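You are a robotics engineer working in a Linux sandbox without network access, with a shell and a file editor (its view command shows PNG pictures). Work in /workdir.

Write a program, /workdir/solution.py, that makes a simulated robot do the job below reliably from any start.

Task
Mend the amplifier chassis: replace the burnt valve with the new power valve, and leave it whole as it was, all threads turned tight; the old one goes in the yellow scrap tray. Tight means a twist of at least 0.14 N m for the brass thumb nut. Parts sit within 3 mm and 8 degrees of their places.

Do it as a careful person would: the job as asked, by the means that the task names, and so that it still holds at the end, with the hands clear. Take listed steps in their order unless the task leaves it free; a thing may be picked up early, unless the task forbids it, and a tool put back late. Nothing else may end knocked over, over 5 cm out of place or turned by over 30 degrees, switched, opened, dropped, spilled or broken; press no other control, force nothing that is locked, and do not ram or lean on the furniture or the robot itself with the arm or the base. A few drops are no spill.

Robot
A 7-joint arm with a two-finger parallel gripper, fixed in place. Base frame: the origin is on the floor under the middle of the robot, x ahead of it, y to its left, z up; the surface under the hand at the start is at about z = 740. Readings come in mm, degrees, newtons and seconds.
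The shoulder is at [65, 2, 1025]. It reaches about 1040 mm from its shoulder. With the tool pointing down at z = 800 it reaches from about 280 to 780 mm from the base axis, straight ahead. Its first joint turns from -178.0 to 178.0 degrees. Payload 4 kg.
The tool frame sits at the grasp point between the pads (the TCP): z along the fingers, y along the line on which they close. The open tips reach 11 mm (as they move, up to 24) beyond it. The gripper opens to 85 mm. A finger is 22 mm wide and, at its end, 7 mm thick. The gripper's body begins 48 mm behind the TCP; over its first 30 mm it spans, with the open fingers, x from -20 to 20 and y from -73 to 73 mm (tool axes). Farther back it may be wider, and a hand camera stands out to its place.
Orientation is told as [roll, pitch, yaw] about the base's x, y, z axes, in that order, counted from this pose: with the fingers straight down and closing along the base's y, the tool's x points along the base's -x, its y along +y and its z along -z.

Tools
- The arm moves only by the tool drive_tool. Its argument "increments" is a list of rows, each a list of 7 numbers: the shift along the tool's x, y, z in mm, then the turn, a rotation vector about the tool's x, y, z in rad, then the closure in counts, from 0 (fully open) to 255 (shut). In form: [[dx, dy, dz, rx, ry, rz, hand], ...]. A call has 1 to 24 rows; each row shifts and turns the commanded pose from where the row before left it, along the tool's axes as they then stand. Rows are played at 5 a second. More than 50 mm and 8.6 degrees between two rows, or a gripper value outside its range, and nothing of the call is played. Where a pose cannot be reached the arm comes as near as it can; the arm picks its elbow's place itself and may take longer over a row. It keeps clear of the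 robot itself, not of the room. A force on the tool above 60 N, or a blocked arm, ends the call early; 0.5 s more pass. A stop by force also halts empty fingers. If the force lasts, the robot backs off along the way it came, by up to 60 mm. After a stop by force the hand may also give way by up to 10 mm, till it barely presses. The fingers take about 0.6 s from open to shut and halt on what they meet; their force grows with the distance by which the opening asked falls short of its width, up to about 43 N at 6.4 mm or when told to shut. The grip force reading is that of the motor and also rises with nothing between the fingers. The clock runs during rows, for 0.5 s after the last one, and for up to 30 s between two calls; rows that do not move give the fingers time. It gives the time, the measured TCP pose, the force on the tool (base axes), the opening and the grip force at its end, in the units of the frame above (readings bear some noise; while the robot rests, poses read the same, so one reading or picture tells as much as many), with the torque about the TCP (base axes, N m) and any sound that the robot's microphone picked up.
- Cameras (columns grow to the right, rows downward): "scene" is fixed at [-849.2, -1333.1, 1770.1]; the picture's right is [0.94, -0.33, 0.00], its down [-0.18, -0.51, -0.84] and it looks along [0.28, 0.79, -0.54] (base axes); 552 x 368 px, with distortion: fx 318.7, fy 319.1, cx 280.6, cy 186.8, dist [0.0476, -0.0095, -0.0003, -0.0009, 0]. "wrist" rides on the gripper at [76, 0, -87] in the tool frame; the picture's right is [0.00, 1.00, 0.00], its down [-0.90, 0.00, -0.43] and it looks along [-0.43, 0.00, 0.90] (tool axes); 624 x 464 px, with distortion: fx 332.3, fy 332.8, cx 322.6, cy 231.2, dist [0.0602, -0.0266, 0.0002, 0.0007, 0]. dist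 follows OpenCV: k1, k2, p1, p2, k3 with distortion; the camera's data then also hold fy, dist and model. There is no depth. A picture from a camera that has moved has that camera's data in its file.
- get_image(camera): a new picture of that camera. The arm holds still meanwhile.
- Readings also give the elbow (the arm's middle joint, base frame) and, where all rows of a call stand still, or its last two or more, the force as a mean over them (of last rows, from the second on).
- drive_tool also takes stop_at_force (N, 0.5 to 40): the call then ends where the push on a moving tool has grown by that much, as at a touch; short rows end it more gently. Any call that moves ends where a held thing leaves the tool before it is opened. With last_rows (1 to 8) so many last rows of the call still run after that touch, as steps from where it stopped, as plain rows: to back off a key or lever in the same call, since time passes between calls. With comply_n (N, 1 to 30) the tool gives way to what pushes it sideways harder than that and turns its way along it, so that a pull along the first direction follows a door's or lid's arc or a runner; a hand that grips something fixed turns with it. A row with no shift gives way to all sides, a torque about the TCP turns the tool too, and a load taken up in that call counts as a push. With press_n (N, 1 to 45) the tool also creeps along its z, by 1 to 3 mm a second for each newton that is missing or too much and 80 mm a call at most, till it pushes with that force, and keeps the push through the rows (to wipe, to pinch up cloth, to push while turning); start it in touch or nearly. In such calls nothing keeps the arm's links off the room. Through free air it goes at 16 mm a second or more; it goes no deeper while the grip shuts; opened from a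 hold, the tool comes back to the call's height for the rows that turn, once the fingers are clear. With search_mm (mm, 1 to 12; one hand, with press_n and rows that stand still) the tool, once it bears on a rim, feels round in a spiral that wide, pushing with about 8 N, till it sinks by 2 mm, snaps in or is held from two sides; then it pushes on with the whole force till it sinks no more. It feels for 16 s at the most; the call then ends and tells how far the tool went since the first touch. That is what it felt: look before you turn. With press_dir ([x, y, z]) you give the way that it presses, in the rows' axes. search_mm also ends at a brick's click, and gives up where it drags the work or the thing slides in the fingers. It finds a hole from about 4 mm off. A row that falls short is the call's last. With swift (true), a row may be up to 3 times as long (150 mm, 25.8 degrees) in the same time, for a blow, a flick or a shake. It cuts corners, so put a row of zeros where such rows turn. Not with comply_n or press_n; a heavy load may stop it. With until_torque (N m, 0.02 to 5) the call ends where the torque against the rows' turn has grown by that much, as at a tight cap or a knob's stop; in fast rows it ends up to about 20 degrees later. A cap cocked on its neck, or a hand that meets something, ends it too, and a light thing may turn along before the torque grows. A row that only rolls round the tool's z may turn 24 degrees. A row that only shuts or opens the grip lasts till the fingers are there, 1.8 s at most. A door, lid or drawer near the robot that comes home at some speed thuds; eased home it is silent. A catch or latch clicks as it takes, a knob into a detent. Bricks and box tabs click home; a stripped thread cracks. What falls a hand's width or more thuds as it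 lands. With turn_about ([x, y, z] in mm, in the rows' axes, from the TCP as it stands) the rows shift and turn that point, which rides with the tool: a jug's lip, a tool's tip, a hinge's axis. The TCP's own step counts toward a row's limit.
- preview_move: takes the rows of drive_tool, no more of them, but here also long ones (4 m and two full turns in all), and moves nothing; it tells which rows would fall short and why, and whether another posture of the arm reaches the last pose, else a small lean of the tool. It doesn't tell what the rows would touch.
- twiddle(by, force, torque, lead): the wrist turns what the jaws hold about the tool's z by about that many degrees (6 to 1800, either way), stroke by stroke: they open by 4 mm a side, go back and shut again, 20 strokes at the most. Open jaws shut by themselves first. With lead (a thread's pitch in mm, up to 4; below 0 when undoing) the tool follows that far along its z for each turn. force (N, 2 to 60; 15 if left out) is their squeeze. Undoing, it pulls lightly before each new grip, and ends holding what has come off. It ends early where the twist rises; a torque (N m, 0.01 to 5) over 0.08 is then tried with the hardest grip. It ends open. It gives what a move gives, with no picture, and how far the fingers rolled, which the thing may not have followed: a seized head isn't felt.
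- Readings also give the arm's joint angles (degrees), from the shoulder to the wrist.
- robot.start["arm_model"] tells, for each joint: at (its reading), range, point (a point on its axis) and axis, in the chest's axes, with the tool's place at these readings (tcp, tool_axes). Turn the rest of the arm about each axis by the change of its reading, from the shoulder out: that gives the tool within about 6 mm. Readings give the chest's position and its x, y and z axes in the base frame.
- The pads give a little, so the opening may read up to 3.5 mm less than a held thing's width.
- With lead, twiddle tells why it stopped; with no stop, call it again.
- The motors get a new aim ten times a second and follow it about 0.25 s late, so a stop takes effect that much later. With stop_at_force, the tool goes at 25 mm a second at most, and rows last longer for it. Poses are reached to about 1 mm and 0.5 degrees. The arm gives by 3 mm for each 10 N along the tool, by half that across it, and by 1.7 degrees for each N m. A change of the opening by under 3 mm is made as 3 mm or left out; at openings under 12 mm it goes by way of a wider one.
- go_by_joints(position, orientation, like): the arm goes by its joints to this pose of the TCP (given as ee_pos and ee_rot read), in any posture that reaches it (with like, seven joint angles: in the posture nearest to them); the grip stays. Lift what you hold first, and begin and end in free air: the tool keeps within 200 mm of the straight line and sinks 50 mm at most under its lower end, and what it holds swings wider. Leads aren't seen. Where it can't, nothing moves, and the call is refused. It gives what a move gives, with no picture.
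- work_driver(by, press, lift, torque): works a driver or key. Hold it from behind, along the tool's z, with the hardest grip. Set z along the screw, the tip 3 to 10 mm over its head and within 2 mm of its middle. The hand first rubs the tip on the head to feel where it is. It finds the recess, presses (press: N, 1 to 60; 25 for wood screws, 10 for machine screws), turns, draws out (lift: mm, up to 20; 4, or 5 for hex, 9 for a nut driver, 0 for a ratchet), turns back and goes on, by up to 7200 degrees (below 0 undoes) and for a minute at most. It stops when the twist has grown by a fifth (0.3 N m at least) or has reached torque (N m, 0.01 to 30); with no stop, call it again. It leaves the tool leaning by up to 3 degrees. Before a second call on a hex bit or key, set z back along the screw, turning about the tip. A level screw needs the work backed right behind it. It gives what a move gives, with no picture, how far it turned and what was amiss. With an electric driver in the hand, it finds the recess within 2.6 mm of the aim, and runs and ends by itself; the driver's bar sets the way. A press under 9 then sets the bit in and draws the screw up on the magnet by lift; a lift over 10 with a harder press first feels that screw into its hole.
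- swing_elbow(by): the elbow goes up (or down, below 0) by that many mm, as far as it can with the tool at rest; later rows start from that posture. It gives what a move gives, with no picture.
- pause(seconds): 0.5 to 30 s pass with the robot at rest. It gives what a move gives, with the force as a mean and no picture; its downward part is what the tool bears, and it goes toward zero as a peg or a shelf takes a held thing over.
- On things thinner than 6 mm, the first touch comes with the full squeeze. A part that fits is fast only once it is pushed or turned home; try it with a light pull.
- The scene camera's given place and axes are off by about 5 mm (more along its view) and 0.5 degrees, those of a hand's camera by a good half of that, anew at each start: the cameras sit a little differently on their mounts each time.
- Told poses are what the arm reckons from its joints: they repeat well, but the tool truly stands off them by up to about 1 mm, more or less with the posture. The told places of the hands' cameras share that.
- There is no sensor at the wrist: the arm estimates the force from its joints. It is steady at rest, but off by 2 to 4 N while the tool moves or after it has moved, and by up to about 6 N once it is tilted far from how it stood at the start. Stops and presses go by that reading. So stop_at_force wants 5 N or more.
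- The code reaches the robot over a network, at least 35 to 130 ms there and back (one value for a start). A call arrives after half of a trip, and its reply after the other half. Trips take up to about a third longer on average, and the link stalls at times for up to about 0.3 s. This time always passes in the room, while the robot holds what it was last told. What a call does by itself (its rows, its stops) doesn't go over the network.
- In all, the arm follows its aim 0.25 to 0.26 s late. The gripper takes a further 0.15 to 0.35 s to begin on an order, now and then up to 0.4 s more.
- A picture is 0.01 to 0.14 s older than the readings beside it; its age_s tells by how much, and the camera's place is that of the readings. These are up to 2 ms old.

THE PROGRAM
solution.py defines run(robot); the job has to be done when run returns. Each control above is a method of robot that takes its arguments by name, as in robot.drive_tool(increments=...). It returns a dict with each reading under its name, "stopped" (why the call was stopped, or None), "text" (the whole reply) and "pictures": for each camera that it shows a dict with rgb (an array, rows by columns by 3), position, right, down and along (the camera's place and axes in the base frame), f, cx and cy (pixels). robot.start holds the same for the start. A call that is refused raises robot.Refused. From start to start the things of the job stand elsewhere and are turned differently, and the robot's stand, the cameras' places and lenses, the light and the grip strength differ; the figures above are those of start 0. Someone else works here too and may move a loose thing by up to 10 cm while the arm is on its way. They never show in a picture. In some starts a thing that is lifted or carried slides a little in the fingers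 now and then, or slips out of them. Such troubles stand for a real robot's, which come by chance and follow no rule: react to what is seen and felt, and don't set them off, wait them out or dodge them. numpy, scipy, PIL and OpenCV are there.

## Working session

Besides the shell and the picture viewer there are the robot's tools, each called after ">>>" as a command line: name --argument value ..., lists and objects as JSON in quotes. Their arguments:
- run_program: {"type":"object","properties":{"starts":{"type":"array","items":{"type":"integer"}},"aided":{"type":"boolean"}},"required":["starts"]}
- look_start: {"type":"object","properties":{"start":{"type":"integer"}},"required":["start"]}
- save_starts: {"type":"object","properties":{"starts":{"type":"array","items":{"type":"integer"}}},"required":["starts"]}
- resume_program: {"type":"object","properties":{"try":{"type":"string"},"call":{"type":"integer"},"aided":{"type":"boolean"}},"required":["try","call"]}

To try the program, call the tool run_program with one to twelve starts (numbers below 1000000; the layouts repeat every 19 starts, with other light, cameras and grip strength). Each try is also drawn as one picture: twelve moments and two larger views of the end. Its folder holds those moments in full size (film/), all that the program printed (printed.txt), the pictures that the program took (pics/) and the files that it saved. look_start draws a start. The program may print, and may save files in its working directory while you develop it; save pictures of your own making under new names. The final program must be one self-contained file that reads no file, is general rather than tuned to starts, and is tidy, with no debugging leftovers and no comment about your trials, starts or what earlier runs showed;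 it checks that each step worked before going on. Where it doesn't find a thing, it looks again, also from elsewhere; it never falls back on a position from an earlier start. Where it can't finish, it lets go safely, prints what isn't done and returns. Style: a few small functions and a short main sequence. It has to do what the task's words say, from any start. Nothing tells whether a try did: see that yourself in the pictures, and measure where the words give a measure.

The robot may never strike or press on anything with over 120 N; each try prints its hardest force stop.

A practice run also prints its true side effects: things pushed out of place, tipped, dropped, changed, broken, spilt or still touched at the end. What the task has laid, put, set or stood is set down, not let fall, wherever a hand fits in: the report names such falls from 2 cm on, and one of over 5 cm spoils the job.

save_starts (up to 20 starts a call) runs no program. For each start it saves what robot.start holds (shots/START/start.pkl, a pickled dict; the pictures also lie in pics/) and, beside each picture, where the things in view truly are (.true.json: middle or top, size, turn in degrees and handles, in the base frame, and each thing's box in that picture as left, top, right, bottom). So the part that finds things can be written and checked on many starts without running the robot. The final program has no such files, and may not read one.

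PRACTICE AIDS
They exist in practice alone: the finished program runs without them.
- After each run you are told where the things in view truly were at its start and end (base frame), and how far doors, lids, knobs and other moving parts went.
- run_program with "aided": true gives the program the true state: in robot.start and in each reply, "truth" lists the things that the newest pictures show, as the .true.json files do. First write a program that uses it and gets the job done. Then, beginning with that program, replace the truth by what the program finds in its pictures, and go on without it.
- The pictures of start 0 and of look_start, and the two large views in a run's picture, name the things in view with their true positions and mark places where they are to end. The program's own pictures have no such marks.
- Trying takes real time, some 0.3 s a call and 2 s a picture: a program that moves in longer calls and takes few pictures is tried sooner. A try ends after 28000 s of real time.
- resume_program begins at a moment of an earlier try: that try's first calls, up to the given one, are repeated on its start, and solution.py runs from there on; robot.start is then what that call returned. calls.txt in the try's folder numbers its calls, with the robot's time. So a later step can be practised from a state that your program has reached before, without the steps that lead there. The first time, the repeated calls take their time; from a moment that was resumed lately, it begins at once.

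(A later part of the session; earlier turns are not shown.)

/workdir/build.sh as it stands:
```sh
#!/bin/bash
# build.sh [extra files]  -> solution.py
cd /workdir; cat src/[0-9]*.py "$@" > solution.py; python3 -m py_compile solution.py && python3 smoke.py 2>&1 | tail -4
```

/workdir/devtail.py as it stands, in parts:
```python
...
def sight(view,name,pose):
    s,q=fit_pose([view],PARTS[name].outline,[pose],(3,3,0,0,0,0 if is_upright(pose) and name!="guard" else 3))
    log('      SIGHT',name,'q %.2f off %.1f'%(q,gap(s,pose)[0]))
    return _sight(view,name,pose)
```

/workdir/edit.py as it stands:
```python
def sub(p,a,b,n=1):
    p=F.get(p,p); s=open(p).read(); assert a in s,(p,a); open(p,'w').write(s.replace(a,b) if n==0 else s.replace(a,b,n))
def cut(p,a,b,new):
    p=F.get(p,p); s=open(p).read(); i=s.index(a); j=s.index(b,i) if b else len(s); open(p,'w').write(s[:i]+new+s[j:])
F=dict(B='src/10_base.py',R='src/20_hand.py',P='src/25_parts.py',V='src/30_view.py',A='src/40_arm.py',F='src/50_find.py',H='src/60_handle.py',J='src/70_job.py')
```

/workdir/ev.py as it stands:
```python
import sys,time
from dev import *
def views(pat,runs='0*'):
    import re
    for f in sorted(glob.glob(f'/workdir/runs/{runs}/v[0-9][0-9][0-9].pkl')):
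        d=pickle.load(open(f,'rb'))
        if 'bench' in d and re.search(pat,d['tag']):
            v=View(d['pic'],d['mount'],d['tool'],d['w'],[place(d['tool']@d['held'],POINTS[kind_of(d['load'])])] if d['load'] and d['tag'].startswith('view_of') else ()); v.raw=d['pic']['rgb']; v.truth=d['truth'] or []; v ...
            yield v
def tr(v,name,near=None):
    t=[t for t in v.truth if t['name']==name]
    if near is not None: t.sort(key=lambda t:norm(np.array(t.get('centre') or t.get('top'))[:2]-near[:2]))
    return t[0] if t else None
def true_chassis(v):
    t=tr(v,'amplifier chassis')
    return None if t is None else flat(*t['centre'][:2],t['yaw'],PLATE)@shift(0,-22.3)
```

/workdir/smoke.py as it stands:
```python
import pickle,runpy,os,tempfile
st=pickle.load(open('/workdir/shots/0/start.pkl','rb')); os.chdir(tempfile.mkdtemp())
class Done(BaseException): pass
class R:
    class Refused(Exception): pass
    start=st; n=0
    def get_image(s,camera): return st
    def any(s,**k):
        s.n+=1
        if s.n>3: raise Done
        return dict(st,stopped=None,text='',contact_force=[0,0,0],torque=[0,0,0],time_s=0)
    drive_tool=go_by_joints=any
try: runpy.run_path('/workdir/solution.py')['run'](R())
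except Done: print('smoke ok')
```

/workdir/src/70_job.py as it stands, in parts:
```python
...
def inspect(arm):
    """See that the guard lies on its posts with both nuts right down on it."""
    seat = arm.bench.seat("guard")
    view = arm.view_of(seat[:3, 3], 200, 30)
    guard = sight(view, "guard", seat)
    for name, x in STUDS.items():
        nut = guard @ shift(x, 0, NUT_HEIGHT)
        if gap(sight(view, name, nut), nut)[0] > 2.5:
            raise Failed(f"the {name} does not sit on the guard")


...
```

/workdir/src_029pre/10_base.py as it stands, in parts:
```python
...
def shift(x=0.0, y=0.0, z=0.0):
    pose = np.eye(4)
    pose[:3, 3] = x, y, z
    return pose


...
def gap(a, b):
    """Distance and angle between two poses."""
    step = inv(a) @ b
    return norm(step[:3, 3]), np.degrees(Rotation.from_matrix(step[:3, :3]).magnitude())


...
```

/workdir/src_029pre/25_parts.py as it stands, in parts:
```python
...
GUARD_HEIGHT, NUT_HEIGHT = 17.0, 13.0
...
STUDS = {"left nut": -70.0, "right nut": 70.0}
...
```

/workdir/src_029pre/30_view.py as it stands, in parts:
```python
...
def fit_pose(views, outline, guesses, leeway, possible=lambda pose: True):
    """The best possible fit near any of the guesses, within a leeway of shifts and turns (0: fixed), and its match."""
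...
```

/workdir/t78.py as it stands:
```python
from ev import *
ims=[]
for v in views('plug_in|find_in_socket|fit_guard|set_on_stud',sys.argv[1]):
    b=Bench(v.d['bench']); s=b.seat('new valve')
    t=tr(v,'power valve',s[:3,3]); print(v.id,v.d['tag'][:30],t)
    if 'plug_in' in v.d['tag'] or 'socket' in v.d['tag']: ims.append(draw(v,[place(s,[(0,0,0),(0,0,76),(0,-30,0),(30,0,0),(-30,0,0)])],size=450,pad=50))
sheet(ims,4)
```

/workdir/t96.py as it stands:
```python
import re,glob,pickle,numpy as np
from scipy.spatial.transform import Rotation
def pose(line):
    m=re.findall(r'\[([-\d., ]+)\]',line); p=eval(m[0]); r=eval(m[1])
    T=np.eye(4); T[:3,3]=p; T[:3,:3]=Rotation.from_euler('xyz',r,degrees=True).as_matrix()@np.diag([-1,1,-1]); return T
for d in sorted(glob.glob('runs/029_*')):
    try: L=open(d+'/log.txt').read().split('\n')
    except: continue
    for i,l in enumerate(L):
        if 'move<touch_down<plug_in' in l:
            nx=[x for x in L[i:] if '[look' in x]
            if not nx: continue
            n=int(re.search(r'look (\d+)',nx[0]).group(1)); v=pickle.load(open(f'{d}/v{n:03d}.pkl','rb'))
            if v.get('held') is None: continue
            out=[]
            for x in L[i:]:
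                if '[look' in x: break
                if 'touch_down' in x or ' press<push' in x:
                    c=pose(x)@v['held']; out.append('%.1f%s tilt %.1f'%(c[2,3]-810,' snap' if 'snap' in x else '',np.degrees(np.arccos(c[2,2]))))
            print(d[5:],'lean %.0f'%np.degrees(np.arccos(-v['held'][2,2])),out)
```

>>> run_program --starts '[236,237,238,239,240,241,242,243,244,245,246,247]' --aided true

```text
start 236: the program ran to its end; ended at 950 s after 333 calls; force stops 0; side effects: none; picture: runs/030_start236/film.png
truly, at the start (base frame, mm): amplifier chassis middle [512.0, 375.0, 829.0], turned -14.0 degrees; red valve guard middle [506.0, 353.0, 885.0], turned -14.0 degrees; power valve middle [479.0, 360.0, 841.0], turned -14.0 degrees; power valve middle [809.0, 246.0, 765.0], turned 26.0 degrees; brass thumb nut middle [438.0, 370.0, 900.0], turned -14.0 degrees; brass thumb nut middle [574.0, 336.0, 900.0], turned -14.0 degrees; burnt valve middle [533.0, 347.0, 841.0], turned -14.0 degrees; yellow scrap tray inside top [675.0, 119.0, 754.0], turned -45.0 degrees
truly, at the end (base frame, mm): amplifier chassis middle [511.0, 375.0, 829.0], turned -14.0 degrees; red valve guard middle [506.0, 353.0, 885.0], turned -14.0 degrees; power valve middle [479.0, 359.0, 841.0], turned -14.0 degrees; power valve middle [533.0, 346.0, 841.0], turned -14.0 degrees; brass thumb nut middle [438.0, 370.0, 900.0], turned -23.0 degrees; brass thumb nut middle [574.0, 336.0, 900.0], turned -58.0 degrees; burnt valve middle [675.0, 129.0, 769.0], turned 37.0 degrees; yellow scrap tray inside top [675.0, 119.0, 754.0], turned -45.0 degrees; amplifier board middle [571.0, 329.0, 753.0], turned -45.0 degrees; amplifier leaflet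 middle [803.0, 502.0, 873.0], turned -51.0 degrees; yellow scrap tray middle [675.0, 119.0, 762.0], turned -45.0 degrees
truly, parts that move: brown carton right bottom flap turns from 90 (shut) to 0 (open) degrees: 1 at the start, 1 to 1 on the way, 1 at the end; brown carton left bottom flap turns from 90 (shut) to 0 (open) degrees: -1.1 at the start, -1.1 to -1.1 on the way, -1.1 at the end
The amplifier is mended.

start 237: the program ran to its end; ended at 914 s after 313 calls; force stops 0; side effects: none; picture: runs/030_start237/film.png
truly, at the start (base frame, mm): amplifier chassis middle [388.0, 383.0, 829.0], turned -28.0 degrees; red valve guard middle [378.0, 363.0, 885.0], turned -28.0 degrees; power valve middle [353.0, 376.0, 841.0], turned -28.0 degrees; power valve middle [725.0, 301.0, 765.0], turned -5.0 degrees; brass thumb nut middle [316.0, 396.0, 900.0], turned -28.0 degrees; brass thumb nut middle [440.0, 331.0, 900.0], turned -28.0 degrees; burnt valve middle [402.0, 350.0, 841.0], turned -28.0 degrees; yellow scrap tray inside top [584.0, 168.0, 754.0], turned -42.0 degrees
truly, at the end (base frame, mm): amplifier chassis middle [389.0, 384.0, 829.0], turned -28.0 degrees; red valve guard middle [378.0, 364.0, 885.0], turned -28.0 degrees; power valve middle [353.0, 377.0, 841.0], turned -28.0 degrees; power valve middle [403.0, 350.0, 841.0], turned -28.0 degrees; brass thumb nut middle [316.0, 396.0, 900.0], turned -12.0 degrees; brass thumb nut middle [440.0, 331.0, 900.0], turned 107.0 degrees; burnt valve middle [585.0, 172.0, 769.0], turned -138.0 degrees; yellow scrap tray inside top [585.0, 168.0, 754.0], turned -42.0 degrees; amplifier board middle [468.0, 372.0, 753.0], turned -42.0 degrees; yellow scrap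 tray middle [585.0, 168.0, 762.0], turned -42.0 degrees; amplifier leaflet middle [698.0, 542.0, 873.0], turned -45.0 degrees
truly, parts that move: brown carton right bottom flap turns from 90 (shut) to 0 (open) degrees: 1 at the start, 1 to 1 on the way, 1 at the end; brown carton left bottom flap turns from 90 (shut) to 0 (open) degrees: -1.1 at the start, -1.1 to -1.1 on the way, -1.1 at the end; brown carton front bottom flap turns from 90 (shut) to 0 (open) degrees: 0.2 at the start, 0.2 to 0.2 on the way, 0.2 at the end
The amplifier is mended.

start 238: the program ran to its end; ended at 898 s after 305 calls; force stops 0; side effects: none; picture: runs/030_start238/film.png
truly, at the start (base frame, mm): amplifier chassis middle [546.0, 173.0, 829.0], turned 7.0 degrees; red valve guard middle [549.0, 151.0, 885.0], turned 7.0 degrees; power valve middle [521.0, 148.0, 841.0], turned 7.0 degrees; power valve middle [775.0, 25.0, 798.0], turned -46.0 degrees; brass thumb nut middle [479.0, 143.0, 900.0], turned 7.0 degrees; brass thumb nut middle [618.0, 159.0, 900.0], turned 7.0 degrees; burnt valve middle [576.0, 154.0, 841.0], turned 7.0 degrees; yellow scrap tray inside top [691.0, -82.0, 754.0], turned -46.0 degrees; amplifier board middle [589.0, 129.0, 753.0], turned -46.0 degrees
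truly, at the end (base frame, mm): amplifier chassis middle [547.0, 173.0, 829.0], turned 7.0 degrees; red valve guard middle [549.0, 151.0, 885.0], turned 7.0 degrees; power valve middle [522.0, 148.0, 841.0], turned 7.0 degrees; power valve middle [578.0, 154.0, 841.0], turned 7.0 degrees; brass thumb nut middle [480.0, 143.0, 900.0], turned -73.0 degrees; brass thumb nut middle [619.0, 159.0, 900.0], turned 36.0 degrees; burnt valve middle [687.0, -83.0, 769.0], turned 55.0 degrees; yellow scrap tray inside top [691.0, -81.0, 754.0], turned -46.0 degrees; amplifier board middle [589.0, 130.0, 753.0], turned -46.0 degrees; amplifier leaflet middle [754.0, 361.0, 873.0], turned -49.0 degrees; yellow scrap tray middle [691.0, -81.0, 762.0], turned -46.0 degrees
truly, parts that move: brown carton left bottom flap turns from 90 (shut) to 0 (open) degrees: -1.1 at the start, -1.1 to -1.1 on the way, -1.1 at the end; brown carton right bottom flap turns from 90 (shut) to 0 (open) degrees: 1 at the start, 1 to 1 on the way, 1 at the end
Trouble: the left nut slipped out of the fingers.
The amplifier is mended.

start 239: the program ran to its end; ended at 1186 s after 436 calls; force stops 0; side effects: none; picture: runs/030_start239/film.png
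truly, at the start (base frame, mm): amplifier chassis middle [503.0, 378.0, 829.0], turned -28.0 degrees; red valve guard middle [493.0, 358.0, 885.0], turned -28.0 degrees; power valve middle [468.0, 371.0, 841.0], turned -28.0 degrees; power valve middle [771.0, 251.0, 765.0], turned -152.0 degrees; brass thumb nut middle [431.0, 391.0, 900.0], turned -28.0 degrees; brass thumb nut middle [554.0, 325.0, 900.0], turned -28.0 degrees; burnt valve middle [517.0, 345.0, 841.0], turned -28.0 degrees; yellow scrap tray inside top [634.0, 95.0, 754.0], turned -46.0 degrees
truly, at the end (base frame, mm): amplifier chassis middle [504.0, 377.0, 829.0], turned -28.0 degrees; red valve guard middle [494.0, 358.0, 885.0], turned -28.0 degrees; power valve middle [469.0, 371.0, 841.0], turned -28.0 degrees; power valve middle [518.0, 344.0, 841.0], turned -28.0 degrees; brass thumb nut middle [432.0, 391.0, 900.0], turned -80.0 degrees; brass thumb nut middle [555.0, 324.0, 900.0], turned 0.0 degrees; burnt valve middle [631.0, 98.0, 769.0], turned 34.0 degrees; yellow scrap tray inside top [635.0, 95.0, 754.0], turned -46.0 degrees; amplifier board middle [533.0, 306.0, 753.0], turned -46.0 degrees; amplifier leaflet middle [727.0, 529.0, 873.0], turned -50.0 degrees; yellow scrap tray middle [635.0, 95.0, 762.0], turned -46.0 degrees
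truly, parts that move: brown carton right bottom flap turns from 90 (shut) to 0 (open) degrees: 1 at the start, 1 to 1 on the way, 1 at the end; brown carton left bottom flap turns from 90 (shut) to 0 (open) degrees: -1.1 at the start, -1.1 to -1.1 on the way, -1.1 at the end
Trouble: the new valve has shifted too far in the fingers.
Trouble: the left nut slipped out of the fingers.
The amplifier is mended.

start 240: the program ran to its end; ended at 943 s after 332 calls; force stops 0; side effects: none; picture: runs/030_start240/film.png
truly, at the start (base frame, mm): amplifier chassis middle [309.0, 468.0, 829.0], turned -54.0 degrees; red valve guard middle [290.0, 454.0, 885.0], turned -54.0 degrees; power valve middle [274.0, 477.0, 841.0], turned -54.0 degrees; power valve middle [585.0, 317.0, 765.0], turned -3.0 degrees; brass thumb nut middle [249.0, 511.0, 900.0], turned -54.0 degrees; brass thumb nut middle [332.0, 398.0, 900.0], turned -54.0 degrees; burnt valve middle [307.0, 432.0, 841.0], turned -54.0 degrees; yellow scrap tray inside top [446.0, 194.0, 754.0], turned -46.0 degrees
truly, at the end (base frame, mm): amplifier chassis middle [308.0, 467.0, 829.0], turned -54.0 degrees; red valve guard middle [290.0, 454.0, 885.0], turned -54.0 degrees; power valve middle [273.0, 476.0, 841.0], turned -54.0 degrees; power valve middle [306.0, 431.0, 841.0], turned -54.0 degrees; brass thumb nut middle [249.0, 510.0, 900.0], turned -43.0 degrees; brass thumb nut middle [331.0, 397.0, 900.0], turned -19.0 degrees; burnt valve middle [444.0, 201.0, 769.0], turned 53.0 degrees; yellow scrap tray inside top [446.0, 193.0, 754.0], turned -46.0 degrees; amplifier board middle [347.0, 406.0, 753.0], turned -46.0 degrees; amplifier leaflet middle [531.0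, 641.0, 873.0], turned -40.0 degrees; yellow scrap tray middle [446.0, 193.0, 762.0], turned -46.0 degrees
truly, parts that move: brown carton right bottom flap turns from 90 (shut) to 0 (open) degrees: 1 at the start, 1 to 1 on the way, 1 at the end; brown carton left bottom flap turns from 90 (shut) to 0 (open) degrees: -1.1 at the start, -1.1 to -1.1 on the way, -1.1 at the end
The amplifier is mended.

start 241: the program ran to its end; ended at 1135 s after 413 calls; force stops 0; side effects: none; picture: runs/030_start241/film.png
truly, at the start (base frame, mm): amplifier chassis middle [384.0, -478.0, 829.0], turned -143.0 degrees; red valve guard middle [370.0, -460.0, 885.0], turned -143.0 degrees; power valve middle [392.0, -443.0, 841.0], turned -143.0 degrees; power valve middle [215.0, -837.0, 765.0], turned 81.0 degrees; brass thumb nut middle [426.0, -417.0, 900.0], turned -143.0 degrees; burnt valve middle [348.0, -477.0, 841.0], turned -143.0 degrees; yellow scrap tray inside top [97.0, -705.0, 754.0], turned -133.0 degrees
truly, at the end (base frame, mm): amplifier chassis middle [383.0, -477.0, 829.0], turned -143.0 degrees; red valve guard middle [370.0, -460.0, 885.0], turned -143.0 degrees; power valve middle [392.0, -442.0, 841.0], turned -143.0 degrees; power valve middle [347.0, -476.0, 841.0], turned -143.0 degrees; brass thumb nut middle [425.0, -417.0, 900.0], turned 143.0 degrees; brass thumb nut middle [314.0, -502.0, 900.0], turned -173.0 degrees; burnt valve middle [101.0, -706.0, 769.0], turned -44.0 degrees; yellow scrap tray inside top [97.0, -705.0, 754.0], turned -133.0 degrees; amplifier board middle [303.0, -593.0, 753.0], turned -133.0 degrees; amplifier leaflet middle [534.0, -764.0, 873.0], turned -136.0 degrees
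Trouble: the left nut is not where it should be.
The amplifier is mended.

start 242: the program ran to its end; ended at 870 s after 306 calls; force stops 0; side effects: none; picture: runs/030_start242/film.png
truly, at the start (base frame, mm): amplifier chassis middle [510.0, -198.0, 829.0], turned -101.0 degrees; red valve guard middle [488.0, -194.0, 885.0], turned -101.0 degrees; power valve middle [493.0, -166.0, 841.0], turned -101.0 degrees; power valve middle [636.0, -454.0, 765.0], turned -147.0 degrees; brass thumb nut middle [502.0, -125.0, 900.0], turned -101.0 degrees; brass thumb nut middle [474.0, -262.0, 900.0], turned -101.0 degrees; burnt valve middle [482.0, -221.0, 841.0], turned -101.0 degrees; yellow scrap tray inside top [425.0, -432.0, 754.0], turned -90.0 degrees
truly, at the end (base frame, mm): amplifier chassis middle [509.0, -198.0, 829.0], turned -101.0 degrees; red valve guard middle [488.0, -193.0, 885.0], turned -101.0 degrees; power valve middle [493.0, -166.0, 841.0], turned -101.0 degrees; power valve middle [482.0, -221.0, 841.0], turned -101.0 degrees; brass thumb nut middle [501.0, -125.0, 900.0], turned -112.0 degrees; brass thumb nut middle [473.0, -262.0, 900.0], turned -83.0 degrees; burnt valve middle [428.0, -425.0, 769.0], turned 11.0 degrees; yellow scrap tray inside top [425.0, -432.0, 754.0], turned -90.0 degrees; amplifier board middle [500.0, -209.0, 753.0], turned -90.0 degrees; amplifier leaflet middle [784.0, -164.0, 873.0], turned -95.0 degrees; yellow scrap tray middle [425.0, -432.0, 762.0], turned -90.0 degrees
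The amplifier is mended.

start 243: the program ran to its end; ended at 931 s after 313 calls; force stops 0; side effects: none; picture: runs/030_start243/film.png
truly, at the start (base frame, mm): amplifier chassis middle [624.0, 257.0, 829.0], turned -44.0 degrees; red valve guard middle [608.0, 240.0, 885.0], turned -44.0 degrees; power valve middle [588.0, 260.0, 841.0], turned -44.0 degrees; power valve middle [761.0, -99.0, 765.0], turned -1.0 degrees; brass thumb nut middle [659.0, 192.0, 900.0], turned -44.0 degrees; burnt valve middle [629.0, 221.0, 841.0], turned -44.0 degrees; yellow scrap tray inside top [561.0, -89.0, 754.0], turned -89.0 degrees; yellow scrap tray middle [561.0, -89.0, 762.0], turned -89.0 degrees
truly, at the end (base frame, mm): amplifier chassis middle [625.0, 257.0, 829.0], turned -44.0 degrees; red valve guard middle [610.0, 241.0, 885.0], turned -44.0 degrees; power valve middle [589.0, 260.0, 841.0], turned -44.0 degrees; power valve middle [630.0, 222.0, 841.0], turned -44.0 degrees; brass thumb nut middle [559.0, 289.0, 900.0], turned -82.0 degrees; brass thumb nut middle [660.0, 192.0, 900.0], turned -112.0 degrees; burnt valve middle [568.0, -93.0, 769.0], turned 171.0 degrees; yellow scrap tray inside top [562.0, -89.0, 754.0], turned -89.0 degrees; amplifier board middle [634.0, 134.0, 753.0], turned -89.0 degrees; amplifier leaflet middle [937.0, 143.0, 873.0], turned -84.0 degrees; yellow scrap tray middle [562.0, -89.0, 762.0], turned -89.0 degrees
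truly, parts that move: brown carton right bottom flap turns from 90 (shut) to 0 (open) degrees: 1 at the start, 1 to 1 on the way, 1 at the end; brown carton left bottom flap turns from 90 (shut) to 0 (open) degrees: -1.1 at the start, -1.1 to -1.1 on the way, -1.1 at the end; brown carton front bottom flap turns from 90 (shut) to 0 (open) degrees: 0.2 at the start, 0.2 to 0.2 on the way, 0.2 at the end
The amplifier is mended.

start 244: the program ran to its end; ended at 1063 s after 374 calls; force stops 0; side effects: none; picture: runs/030_start244/film.png
truly, at the start (base frame, mm): amplifier chassis middle [547.0, -414.0, 829.0], turned -97.0 degrees; red valve guard middle [525.0, -412.0, 885.0], turned -97.0 degrees; power valve middle [528.0, -384.0, 841.0], turned -97.0 degrees; power valve middle [408.0, -756.0, 765.0], turned 88.0 degrees; brass thumb nut middle [533.0, -342.0, 900.0], turned -97.0 degrees; burnt valve middle [521.0, -439.0, 841.0], turned -97.0 degrees; yellow scrap tray inside top [278.0, -606.0, 754.0], turned -135.0 degrees
truly, at the end (base frame, mm): amplifier chassis middle [548.0, -415.0, 829.0], turned -97.0 degrees; red valve guard middle [525.0, -412.0, 885.0], turned -97.0 degrees; power valve middle [529.0, -385.0, 841.0], turned -97.0 degrees; power valve middle [522.0, -440.0, 841.0], turned -97.0 degrees; brass thumb nut middle [534.0, -343.0, 900.0], turned -156.0 degrees; brass thumb nut middle [517.0, -482.0, 900.0], turned -159.0 degrees; burnt valve middle [280.0, -602.0, 769.0], turned -55.0 degrees; yellow scrap tray inside top [278.0, -606.0, 754.0], turned -135.0 degrees; amplifier board middle [489.0, -503.0, 753.0], turned -135.0 degrees; amplifier leaflet middle [749.0, -649.0, 873.0], turned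 -129.0 degrees; yellow scrap tray middle [278.0, -606.0, 762.0], turned -135.0 degrees
truly, parts that move: brown carton right bottom flap turns from 90 (shut) to 0 (open) degrees: 1 at the start, 1 to 1 on the way, 1 at the end; brown carton left bottom flap turns from 90 (shut) to 0 (open) degrees: -1.1 at the start, -1.1 to -1.1 on the way, -1.1 at the end
The amplifier is mended.

start 245: the program ran to its end; ended at 1018 s after 342 calls; force stops 0; side effects: none; picture: runs/030_start245/film.png
truly, at the start (base frame, mm): amplifier chassis middle [404.0, 425.0, 829.0], turned -50.0 degrees; red valve guard middle [386.0, 411.0, 885.0], turned -50.0 degrees; power valve middle [368.0, 432.0, 841.0], turned -50.0 degrees; power valve middle [660.0, 254.0, 765.0], turned 42.0 degrees; brass thumb nut middle [342.0, 464.0, 900.0], turned -50.0 degrees; brass thumb nut middle [431.0, 357.0, 900.0], turned -50.0 degrees; burnt valve middle [404.0, 389.0, 841.0], turned -50.0 degrees; yellow scrap tray inside top [536.0, 116.0, 754.0], turned -47.0 degrees; amplifier board middle [439.0, 330.0, 753.0], turned -47.0 degrees
truly, at the end (base frame, mm): amplifier chassis middle [404.0, 425.0, 829.0], turned -50.0 degrees; red valve guard middle [386.0, 410.0, 885.0], turned -50.0 degrees; power valve middle [368.0, 432.0, 841.0], turned -50.0 degrees; power valve middle [404.0, 389.0, 841.0], turned -50.0 degrees; brass thumb nut middle [341.0, 464.0, 900.0], turned -45.0 degrees; brass thumb nut middle [431.0, 356.0, 900.0], turned -140.0 degrees; burnt valve middle [535.0, 119.0, 769.0], turned 45.0 degrees; yellow scrap tray inside top [536.0, 116.0, 754.0], turned -47.0 degrees; amplifier board middle [439.0, 329.0, 753.0],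 turned -47.0 degrees; amplifier leaflet middle [625.0, 534.0, 873.0], turned -44.0 degrees; yellow scrap tray middle [536.0, 116.0, 762.0], turned -47.0 degrees
Trouble: the right nut slipped out of the fingers.
The amplifier is mended.

start 246: the program ran to its end; ended at 1105 s after 403 calls; force stops 0; side effects: none; picture: runs/030_start246/film.png
truly, at the start (base frame, mm): amplifier chassis middle [401.0, -477.0, 829.0], turned -123.0 degrees; red valve guard middle [382.0, -465.0, 885.0], turned -123.0 degrees; power valve middle [398.0, -441.0, 841.0], turned -123.0 degrees; power valve middle [268.0, -738.0, 765.0], turned 45.0 degrees; brass thumb nut middle [420.0, -406.0, 900.0], turned -123.0 degrees; burnt valve middle [367.0, -488.0, 841.0], turned -123.0 degrees; yellow scrap tray inside top [136.0, -586.0, 754.0], turned -137.0 degrees
truly, at the end (base frame, mm): amplifier chassis middle [401.0, -478.0, 829.0], turned -123.0 degrees; red valve guard middle [383.0, -465.0, 885.0], turned -123.0 degrees; power valve middle [398.0, -442.0, 841.0], turned -123.0 degrees; power valve middle [367.0, -489.0, 841.0], turned -123.0 degrees; brass thumb nut middle [421.0, -407.0, 900.0], turned -129.0 degrees; brass thumb nut middle [344.0, -524.0, 900.0], turned -132.0 degrees; burnt valve middle [130.0, -597.0, 769.0], turned -56.0 degrees; yellow scrap tray inside top [136.0, -587.0, 754.0], turned -137.0 degrees; amplifier board middle [349.0, -490.0, 753.0], turned -137.0 degrees; amplifier leaflet middle [537.0, -719.0, 873.0], turned -135.0 degrees; yellow scrap tray middle [136.0, -587.0, 762.0], turned -137.0 degrees
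Trouble: the left nut slipped out of the fingers.
The amplifier is mended.

start 247: the program ran to its end; ended at 761 s after 264 calls; force stops 0; side effects: none; picture: runs/030_start247/film.png
truly, at the start (base frame, mm): amplifier chassis middle [426.0, -92.0, 829.0], turned -125.0 degrees; red valve guard middle [408.0, -80.0, 885.0], turned -125.0 degrees; power valve middle [424.0, -57.0, 841.0], turned -125.0 degrees; power valve middle [510.0, -415.0, 798.0], turned -90.0 degrees; brass thumb nut middle [447.0, -22.0, 900.0], turned -125.0 degrees; brass thumb nut middle [368.0, -137.0, 900.0], turned -125.0 degrees; burnt valve middle [392.0, -103.0, 841.0], turned -125.0 degrees; yellow scrap tray inside top [375.0, -432.0, 754.0], turned -90.0 degrees; amplifier board middle [450.0, -210.0, 753.0], turned -90.0 degrees; amplifier leaflet middle [714.0, -222.0, 873.0], turned -90.0 degrees; yellow scrap tray middle [375.0, -432.0, 762.0], turned -90.0 degrees
truly, at the end (base frame, mm): amplifier chassis middle [426.0, -92.0, 829.0], turned -125.0 degrees; red valve guard middle [408.0, -79.0, 885.0], turned -125.0 degrees; power valve middle [424.0, -56.0, 841.0], turned -125.0 degrees; power valve middle [391.0, -101.0, 841.0], turned -125.0 degrees; brass thumb nut middle [448.0, -21.0, 900.0], turned -144.0 degrees; brass thumb nut middle [368.0, -136.0, 900.0], turned -151.0 degrees; burnt valve middle [372.0, -428.0, 769.0], turned 172.0 degrees; yellow scrap tray inside top [375.0, -431.0, 754.0], turned -90.0 degrees; amplifier board middle [451.0, -209.0, 753.0], turned -90.0 degrees; amplifier leaflet middle [714.0, -222.0, 873.0], turned -90.0 degrees; yellow scrap tray middle [375.0, -431.0, 762.0], turned -90.0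 degrees
truly, parts that move: brown carton left bottom flap turns from 90 (shut) to 0 (open) degrees: -1.1 at the start, -1.1 to -1.1 on the way, -1.1 at the end; brown carton right bottom flap turns from 90 (shut) to 0 (open) degrees: 1 at the start, 1 to 1 on the way, 1 at the end; brown carton front bottom flap turns from 90 (shut) to 0 (open) degrees: 0.2 at the start, 0.2 to 0.2 on the way, 0.2 at the end
The amplifier is mended.
```

```bash
cd /workdir; for r in runs/030_*; do echo $r $(grep SIGHT $r/log.txt | tail -3 | sed 's/SIGHT//' | tr -s ' ' | tr '\n' '|'); done; echo; grep -h SIGHT runs/030_*/log.txt | awk '{n=$2" "$3; if($3=="q"){n=$2;q=$4}else{q=$5}; if(q<0.75) print n,q}' | sort | tr '\n' ';'; echo; grep -ho "heard: [a-z ,]*" runs/0[23]*/log.txt | sort | uniq -c; grep -n -B12 -A12 "PRINT Trouble" runs/030_start241/log.txt | grep -E "SIGHT|LOCATED|PRINT|look"; sed -i 's/029/030/' t96.py; python3 t96.py
```

```text
runs/030_start236 guard q 0.71 off 0.3| left nut q 0.89 off 1.0| right nut q 0.93 off 0.8|
runs/030_start237 guard q 0.72 off 1.6| left nut q 0.98 off 1.1| right nut q 1.00 off 0.6|
runs/030_start238 guard q 0.66 off 0.4| left nut q 0.93 off 1.0| right nut q 0.99 off 0.3|
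runs/030_start239 guard q 0.68 off 0.9| left nut q 0.98 off 1.0| right nut q 1.00 off 0.6|
runs/030_start240 guard q 0.76 off 0.4| left nut q 0.93 off 1.0| right nut q 0.99 off 0.4|
runs/030_start241 guard q 0.71 off 0.2| left nut q 1.00 off 0.8| right nut q 0.97 off 0.5|
runs/030_start242 guard q 0.66 off 0.7| left nut q 0.96 off 0.5| right nut q 0.96 off 0.7|
runs/030_start243 guard q 0.67 off 1.9| left nut q 0.96 off 0.5| right nut q 0.95 off 0.8|
runs/030_start244 guard q 0.78 off 0.9| left nut q 0.97 off 0.6| right nut q 0.95 off 0.8|
runs/030_start245 guard q 0.77 off 0.4| left nut q 0.88 off 0.4| right nut q 0.92 off 0.3|
runs/030_start246 guard q 0.84 off 1.1| left nut q 0.87 off 0.5| right nut q 0.99 off 0.9|
runs/030_start247 guard q 0.63 off 0.9| left nut q 0.88 off 1.0| right nut q 0.95 off 0.1|

burnt valve 0.62;burnt valve 0.70;burnt valve 0.72;burnt valve 0.72;burnt valve 0.72;guard 0.63;guard 0.66;guard 0.66;guard 0.67;guard 0.68;guard 0.70;guard 0.71;guard 0.71;guard 0.71;guard 0.72;left nut 0.00;new valve 0.68;new valve 0.69;new valve 0.69;new valve 0.71;new valve 0.71;
      2 heard: crash
    141 heard: pop
      1 heard: pop 
    129 heard: snap
      1 heard: snap 
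     29 heard: thud
     11 heard: thud 
      3 heard: thud, thud
      2 heard: thud, thud, thud
334-LOCATED left nut chassis [-128.  -68.  -42.] board [-279.  -91.   13.] tilt 0
340-  [look 62] reach_for<take<set_on_stud<fit_nut
341-      SIGHT left nut q 0.95 off 0.3
344-  [look 63] reach_for<take<set_on_stud<fit_nut
345-      SIGHT left nut q 0.00 off 0.0
346:PRINT Trouble: the left nut is not where it should be.
349-  [look 64] view_of<lookouts<find<find_chassis
353-  [look 65] view_of<lookouts<find_lying<locate
355-  [look 66] view_of<find_lying<locate<locate
356-LOCATED left nut chassis [-52. -77. -42.] board [-206. -112.   13.] tilt 0
030_start236 lean 45 ['6.6 tilt 0.2', '-1.9 snap tilt 1.0']
030_start237 lean 22 ['9.9 tilt 0.1', '-0.8 snap tilt 1.0']
030_start238 lean 35 ['10.0 tilt 0.3', '9.2 tilt 0.3']
030_start238 lean 35 ['6.0 tilt 0.2', '-2.6 snap tilt 0.2']
030_start239 lean 36 ['7.0 tilt 0.2', '-2.1 snap tilt 0.8']
030_start240 lean 20 ['8.5 tilt 0.2', '-0.6 snap tilt 0.7']
030_start241 lean 25 ['8.9 tilt 0.2', '-1.4 snap tilt 1.0']
030_start242 lean 21 ['8.8 tilt 0.1', '-1.6 snap tilt 1.1']
030_start243 lean 34 ['8.7 tilt 0.0', '-0.7 snap tilt 0.6']
030_start244 lean 34 ['7.8 tilt 0.3', '-1.3 snap tilt 1.0']
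030_start245 lean 21 ['8.9 tilt 0.2', '-1.7 snap tilt 0.3']
030_start246 lean 25 ['6.9 tilt 0.2', '-2.4 snap tilt 1.0']
030_start247 lean 21 ['8.2 tilt 0.2', '-2.8 snap tilt 0.5']
```

```bash
cd /workdir; grep -n -B22 -A3 "PRINT Trouble: the new valve" runs/030_start239/log.txt | sed -E 's/stopped in row.*//; s/q \[.*\]//' | cut -c1-170; python3 t78.py 030_start239 | head -4;  python3 t78.py 029_start227 | head -4; grep -h "twiddle<tighten" runs/030_*/log.txt | sed -E 's/.*fingers rolled/rolled/' | cut -c1-110 | awk '{print $2, $5, $8,$9,$10,$11,$12,$13,$14,$15}' | tr '\n' ';' | sed 's/the twist at the wrist rose to the/T/g'
```

```text
256-    t660 W792 by_joints<swing<travel [699.8, 236.7, 957.8] [-0.1, -22.4, -60.2] F [-0.2, -0.2, -0.3] Tz 0.34 w 36.0  
257-    t661 W792 move<travel<view_of [699.7, 236.1, 911.7] [0.0, -22.5, -60.2] F [-0.8, -2.8, -2.1] Tz 0.36 w 36.0  
258-  [look 48] view_of<find_stripe<locate<locate
259-LOCATED new valve chassis [274. -31. -38.] board [209.  64.  16.] tilt 0
260-    t662 W794 grip<plan_grasp<ready_spare [699.6, 236.0, 911.9] [0.0, -22.4, -60.2] F [-1.0, -2.9, -1.7] Tz 0.35 w 36.0  
261-    t663 W795 grip<plan_grasp<reach_for [699.6, 236.0, 911.8] [0.0, -22.4, -60.2] F [-0.9, -2.9, -1.6] Tz 0.34 w 36.0  
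262-    t665 W796 move<travel<reach_for [700.5, 234.8, 870.5] [0.2, -34.9, -60.0] F [-0.2, -1.8, -0.7] Tz 0.29 w 36.0  
263-  [look 49] reach_for<take<fit_spare
264-      SIGHT new valve q 0.93 off 1.1
265-    t666 W798 move<settle<reach_for [705.1, 224.6, 855.8] [0.1, -34.9, -60.0] F [-2.1, -0.9, 0.8] Tz 0.47 w 36.0  
266-    t667 W798 by_joints<settle<reach_for [705.2, 225.0, 856.5] [0.1, -34.9, -60.0] F [-2.1, -1.0, 0.8] Tz 0.44 w 36.0  
267-  [look 50] reach_for<take<fit_spare
268-      SIGHT new valve q 0.93 off 0.4
269-    t670 W801 move<reach_for<take [716.4, 206.5, 824.8] [0.1, -34.9, -60.0] F [-1.5, -0.1, -0.4] Tz 0.41 w 36.0  
270-    t671 W802 grip<take<fit_spare [716.4, 206.9, 825.3] [0.2, -34.9, -60.0] F [-2.1, 0.0, 0.3] Tz 0.41 w 28.0  
271-    t673 W804 move<lift<take [716.3, 206.8, 850.0] [0.2, -34.9, -60.0] F [-1.3, -1.9, -1.5] Tz 0.24 w 28.0  
272-    t675 W805 move<go_up<travel [716.3, 206.7, 1005.5] [0.0, -34.8, -60.0] F [-1.1, -1.0, -3.8] Tz 0.33 w 28.0  
273-    t678 W810 by_joints<<genexpr><by_joints [675.0, 253.4, 977.2] [16.6, -5.9, -111.4] F [-0.6, -2.0, -1.3] Tz 0.27 w 28.0  
274-    t682 W813 by_joints<<genexpr><by_joints [616.4, 303.5, 972.7] [-3.8, 11.2, -167.5] F [-1.4, -1.2, -1.6] Tz 0.24 w 28.0  
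275-    t688 W818 by_joints<<genexpr><by_joints [513.9, 335.8, 1006.1] [0.0, -34.9, 61.7] F [2.0, -0.3, -2.3] Tz 0.21 w 27.6  
276-    t689 W819 move<travel<hover [514.4, 336.1, 913.3] [0.0, -35.0, 61.7] F [1.0, -1.0, -0.8] Tz 0.34 w 27.6  
277-  [look 51] check_load<plug_in<fit_spare
278:PRINT Trouble: the new valve has shifted too far in the fingers.
279-    t692 W823 move<go_up<travel [514.1, 336.6, 1004.4] [0.0, -34.9, 61.7] F [-0.6, -2.2, -3.1] Tz 0.02 w 27.6  
280-    t696 W828 by_joints<swing<travel [448.6, 369.2, 1028.1] [0.2, 17.4, 165.0] F [-0.6, -1.1, -4.5] Tz 0.05 w 27.6  
281-  [look 52] view_of<lookouts<find<find_chassis
030_start239:051 check_load<plug_in<fit_spare {'name': 'power valve', 'centre': [517.0, 341.0, 886.0], 'size': [31.0, 31.0, 90.0], 'yaw': -18.0, 'tilt': 0, 'foot_top_z': [841.0, 931.0]}
030_start239:059 check_load<plug_in<fit_spare {'name': 'power valve', 'centre': [517.0, 343.0, 885.0], 'size': [31.0, 31.0, 90.0], 'yaw': -28.0, 'tilt': 0, 'foot_top_z': [840.0, 930.0]}
030_start239:060 check_load<push_home<plug_in<f {'name': 'power valve', 'centre': [518.0, 344.0, 841.0], 'size': [31.0, 31.0, 90.0], 'yaw': -28.0, 'tilt': 0, 'foot_top_z': [796.0, 886.0]}
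030_start239:061 view_of<find_in_socket<locate< {'name': 'power valve', 'centre': [518.0, 344.0, 841.0], 'size': [31.0, 31.0, 90.0], 'yaw': -28.0, 'tilt': 1, 'foot_top_z': [796.0, 887.0]}
029_start227:052 check_load<plug_in<fit_spare {'name': 'power valve', 'centre': [366.0, -488.0, 874.0], 'size': [31.0, 31.0, 90.0], 'yaw': -118.0, 'tilt': 1, 'foot_top_z': [829.0, 919.0]}
029_start227:060 check_load<plug_in<fit_spare {'name': 'power valve', 'centre': [365.0, -488.0, 886.0], 'size': [31.0, 31.0, 90.0], 'yaw': -124.0, 'tilt': 1, 'foot_top_z': [840.0, 931.0]}
029_start227:061 check_load<push_home<plug_in<f {'name': 'power valve', 'centre': [367.0, -489.0, 841.0], 'size': [31.0, 31.0, 90.0], 'yaw': -123.0, 'tilt': 0, 'foot_top_z': [796.0, 886.0]}
029_start227:062 view_of<find_in_socket<locate< {'name': 'power valve', 'centre': [367.0, -489.0, 841.0], 'size': [31.0, 31.0, 90.0], 'yaw': -123.0, 'tilt': 0, 'foot_top_z': [796.0, 886.0]}
286.0 3 T;2.0 2 T;256.0 3 T;1.0 2 T;388.0 4 T;2.0 2 T;388.0 4 T;2.0 2 T;286.0 3 T;2.0 2 T;263.0 3 T;1.0 2 T;375.0 5 T;0.0 2 T;324.0 5 T;1.0 2 T;286.0 3 T;2.0 2 T;286.0 3 T;2.0 2 T;283.0 4 T;1.0 2 T;286.0 4 T;2.0 2 T;285.0 3 T;1.0 2 T;285.0 3 T;1.0 2 T;352.0 4 T;2.0 2 T;378.0 4 T;1.0 2 T;278.0 3 T;2.0 2 T;293.0 4 T;2.0 2 T;286.0 3 T;1.0 2 T;286.0 3 T;1.0 2 T;362.0 4 T;2.0 2 T;291.0 4 T;2.0 2 T;286.0 3 T;1.0 2 T;246.0 3 T;11.0 2 T;
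```

```bash
cd /workdir; grep -l "heard: crash" runs/0[23]*/log.txt; grep -h -B2 -A2 "heard: crash" runs/0[23]*/log.txt | sed -E 's/q \[.*\] //' | cut -c1-260; cat > e3.py <<'EOF'
from edit import *
sub('J','''    guard = sight(view, "guard", seat)
    for name, x in STUDS.items():
        nut = guard @ shift(x, 0, NUT_HEIGHT)
        if gap(sight(view, name, nut), nut)[0] > 2.5:
''','''    guard, quality = fit_pose([view], guard_outline, [seat], (3, 3, 0, 0, 0, 3))
    for name, x in STUDS.items():
        nut = guard @ shift(x, 0, NUT_HEIGHT)
        if quality < 0.45 or gap(sight(view, name, nut), nut)[0] > 2.5:
''')
EOF
python3 e3.py; ./build.sh devtail.py; grep -n "SIGHT\|plug_in\|push_home" runs/030_start238/log.txt | grep -v SIGHT | sed -E 's/stopped in row.*//; s/q \[.*\]//' | cut -c1-170
```

```text
runs/021_start126/log.txt
runs/021_start139/log.txt
    t536 W584 travel<hover<carry_and_drop [302.4, 430.8, 911.9] [0.2, -19.9, 16.2] F [1.5, -1.8, 0.2] Tz 0.3 w 36.1 heard: thud
DROP new valve from [28. -0. 35.]
    t537 W585 grip<travel<hover [302.4, 430.8, 911.9] [0.2, -19.9, 16.2] F [1.5, -1.8, -0.1] Tz 0.3 w 0.0 heard: crash
    t539 W585 grip<record<carry_and_drop [302.4, 430.8, 912.0] [0.2, -19.9, 16.2] F [1.6, -1.9, 0.1] Tz 0.3 w 40.0 
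    t539 W586 move<record<carry_and_drop [302.5, 430.6, 942.4] [0.3, -19.9, 16.1] F [1.9, -1.4, -2.1] Tz 0.01 w 40.0 
--
    t451 W499 go_up<travel<hover [162.4, 480.1, 1013.9] [-0.2, -45.1, 137.2] F [-1.2, 1.4, 0.1] Tz 0.06 w 37.5 
DROP burnt valve from [ 28.  -6. 142.]
    t452 W500 grip<go_up<travel [162.8, 480.2, 1013.2] [-0.1, -45.1, 136.8] F [-2.3, 2.3, 0.0] Tz -0.06 w 0.0 heard: crash
    t454 W500 grip<record<carry_and_drop [162.8, 480.2, 1013.2] [-0.1, -45.1, 136.8] F [-2.4, 2.3, -0.1] Tz -0.06 w 40.0 
    t454 W501 move<record<carry_and_drop [163.5, 481.0, 1042.9] [-0.2, -45.0, 136.8] F [-1.8, 2.0, 0.7] Tz -0.11 w 40.0 
Trouble: the arm fell short of its pose.
smoke ok
184:  [look 33] check_load<plug_in<fit_spare
187:    t526 W633 move<touch_down<plug_in [577.8, 146.1, 879.2] [0.2, -35.3, 96.8] F [0.3, 0.3, 5.7] Tz -0.02 w 27.9  
188:    t528 W636 press<push_home<plug_in [578.2, 145.9, 878.3] [0.3, -35.4, 96.9] F [-4.4, -2.6, 31.9] Tz 0.06 w 27.9  
189:    t529 W638 by_joints<press<push_home [578.4, 146.0, 878.9] [0.4, -35.5, 96.9] F [0.7, -0.4, 7.0] Tz 0.04 w 27.9  
190:  [look 34] check_load<push_home<plug_in<fit_spare
193:    t534 W648 press<push_home<plug_in [578.8, 145.7, 878.0] [0.4, -35.6, 97.1] F [-5.7, -0.6, 31.7] Tz 0.01 w 27.9  
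194:    t534 W649 by_joints<press<push_home [578.7, 145.5, 878.7] [0.5, -35.8, 97.0] F [0.0, 1.2, 6.9] Tz 0.01 w 27.9  
195:  [look 35] check_load<push_home<plug_in<fit_spare
198:    t539 W658 press<push_home<plug_in [579.2, 145.6, 877.9] [0.5, -35.7, 97.2] F [-7.0, -1.8, 39.6] Tz 0.02 w 27.9  
199:    t540 W660 by_joints<press<push_home [579.1, 145.4, 878.7] [0.7, -35.8, 97.1] F [0.6, 0.3, 6.9] Tz 0.04 w 27.9  
200:  [look 36] check_load<push_home<plug_in<fit_spare
203:    t545 W668 move<plug_in<fit_spare [577.6, 145.6, 908.5] [-0.3, -34.8, 97.6] F [2.2, -2.4, 0.3] Tz 0.06 w 27.9  
204:  [look 37] check_load<plug_in<fit_spare
207:    t550 W680 move<touch_down<plug_in [577.9, 147.0, 875.0] [-0.2, -35.2, 97.1] F [3.0, -1.4, 4.1] Tz 0.29 w 27.9  
208:    t552 W685 press<push_home<plug_in [578.2, 146.8, 866.4] [-0.2, -35.3, 97.3] F [-3.7, -4.3, 31.4] Tz 0.29 w 27.9  heard: snap
209:    t553 W688 by_joints<press<push_home [578.0, 147.0, 867.1] [-0.2, -35.3, 97.3] F [2.3, -1.6, 5.8] Tz 0.25 w 27.9  
210:  [look 38] check_load<push_home<plug_in<fit_spare
213:    t556 W694 grip<release<plug_in [579.2, 144.1, 866.9] [-0.1, -35.5, 97.3] F [2.6, -1.9, 1.5] Tz 0.23 w 36.3  
```

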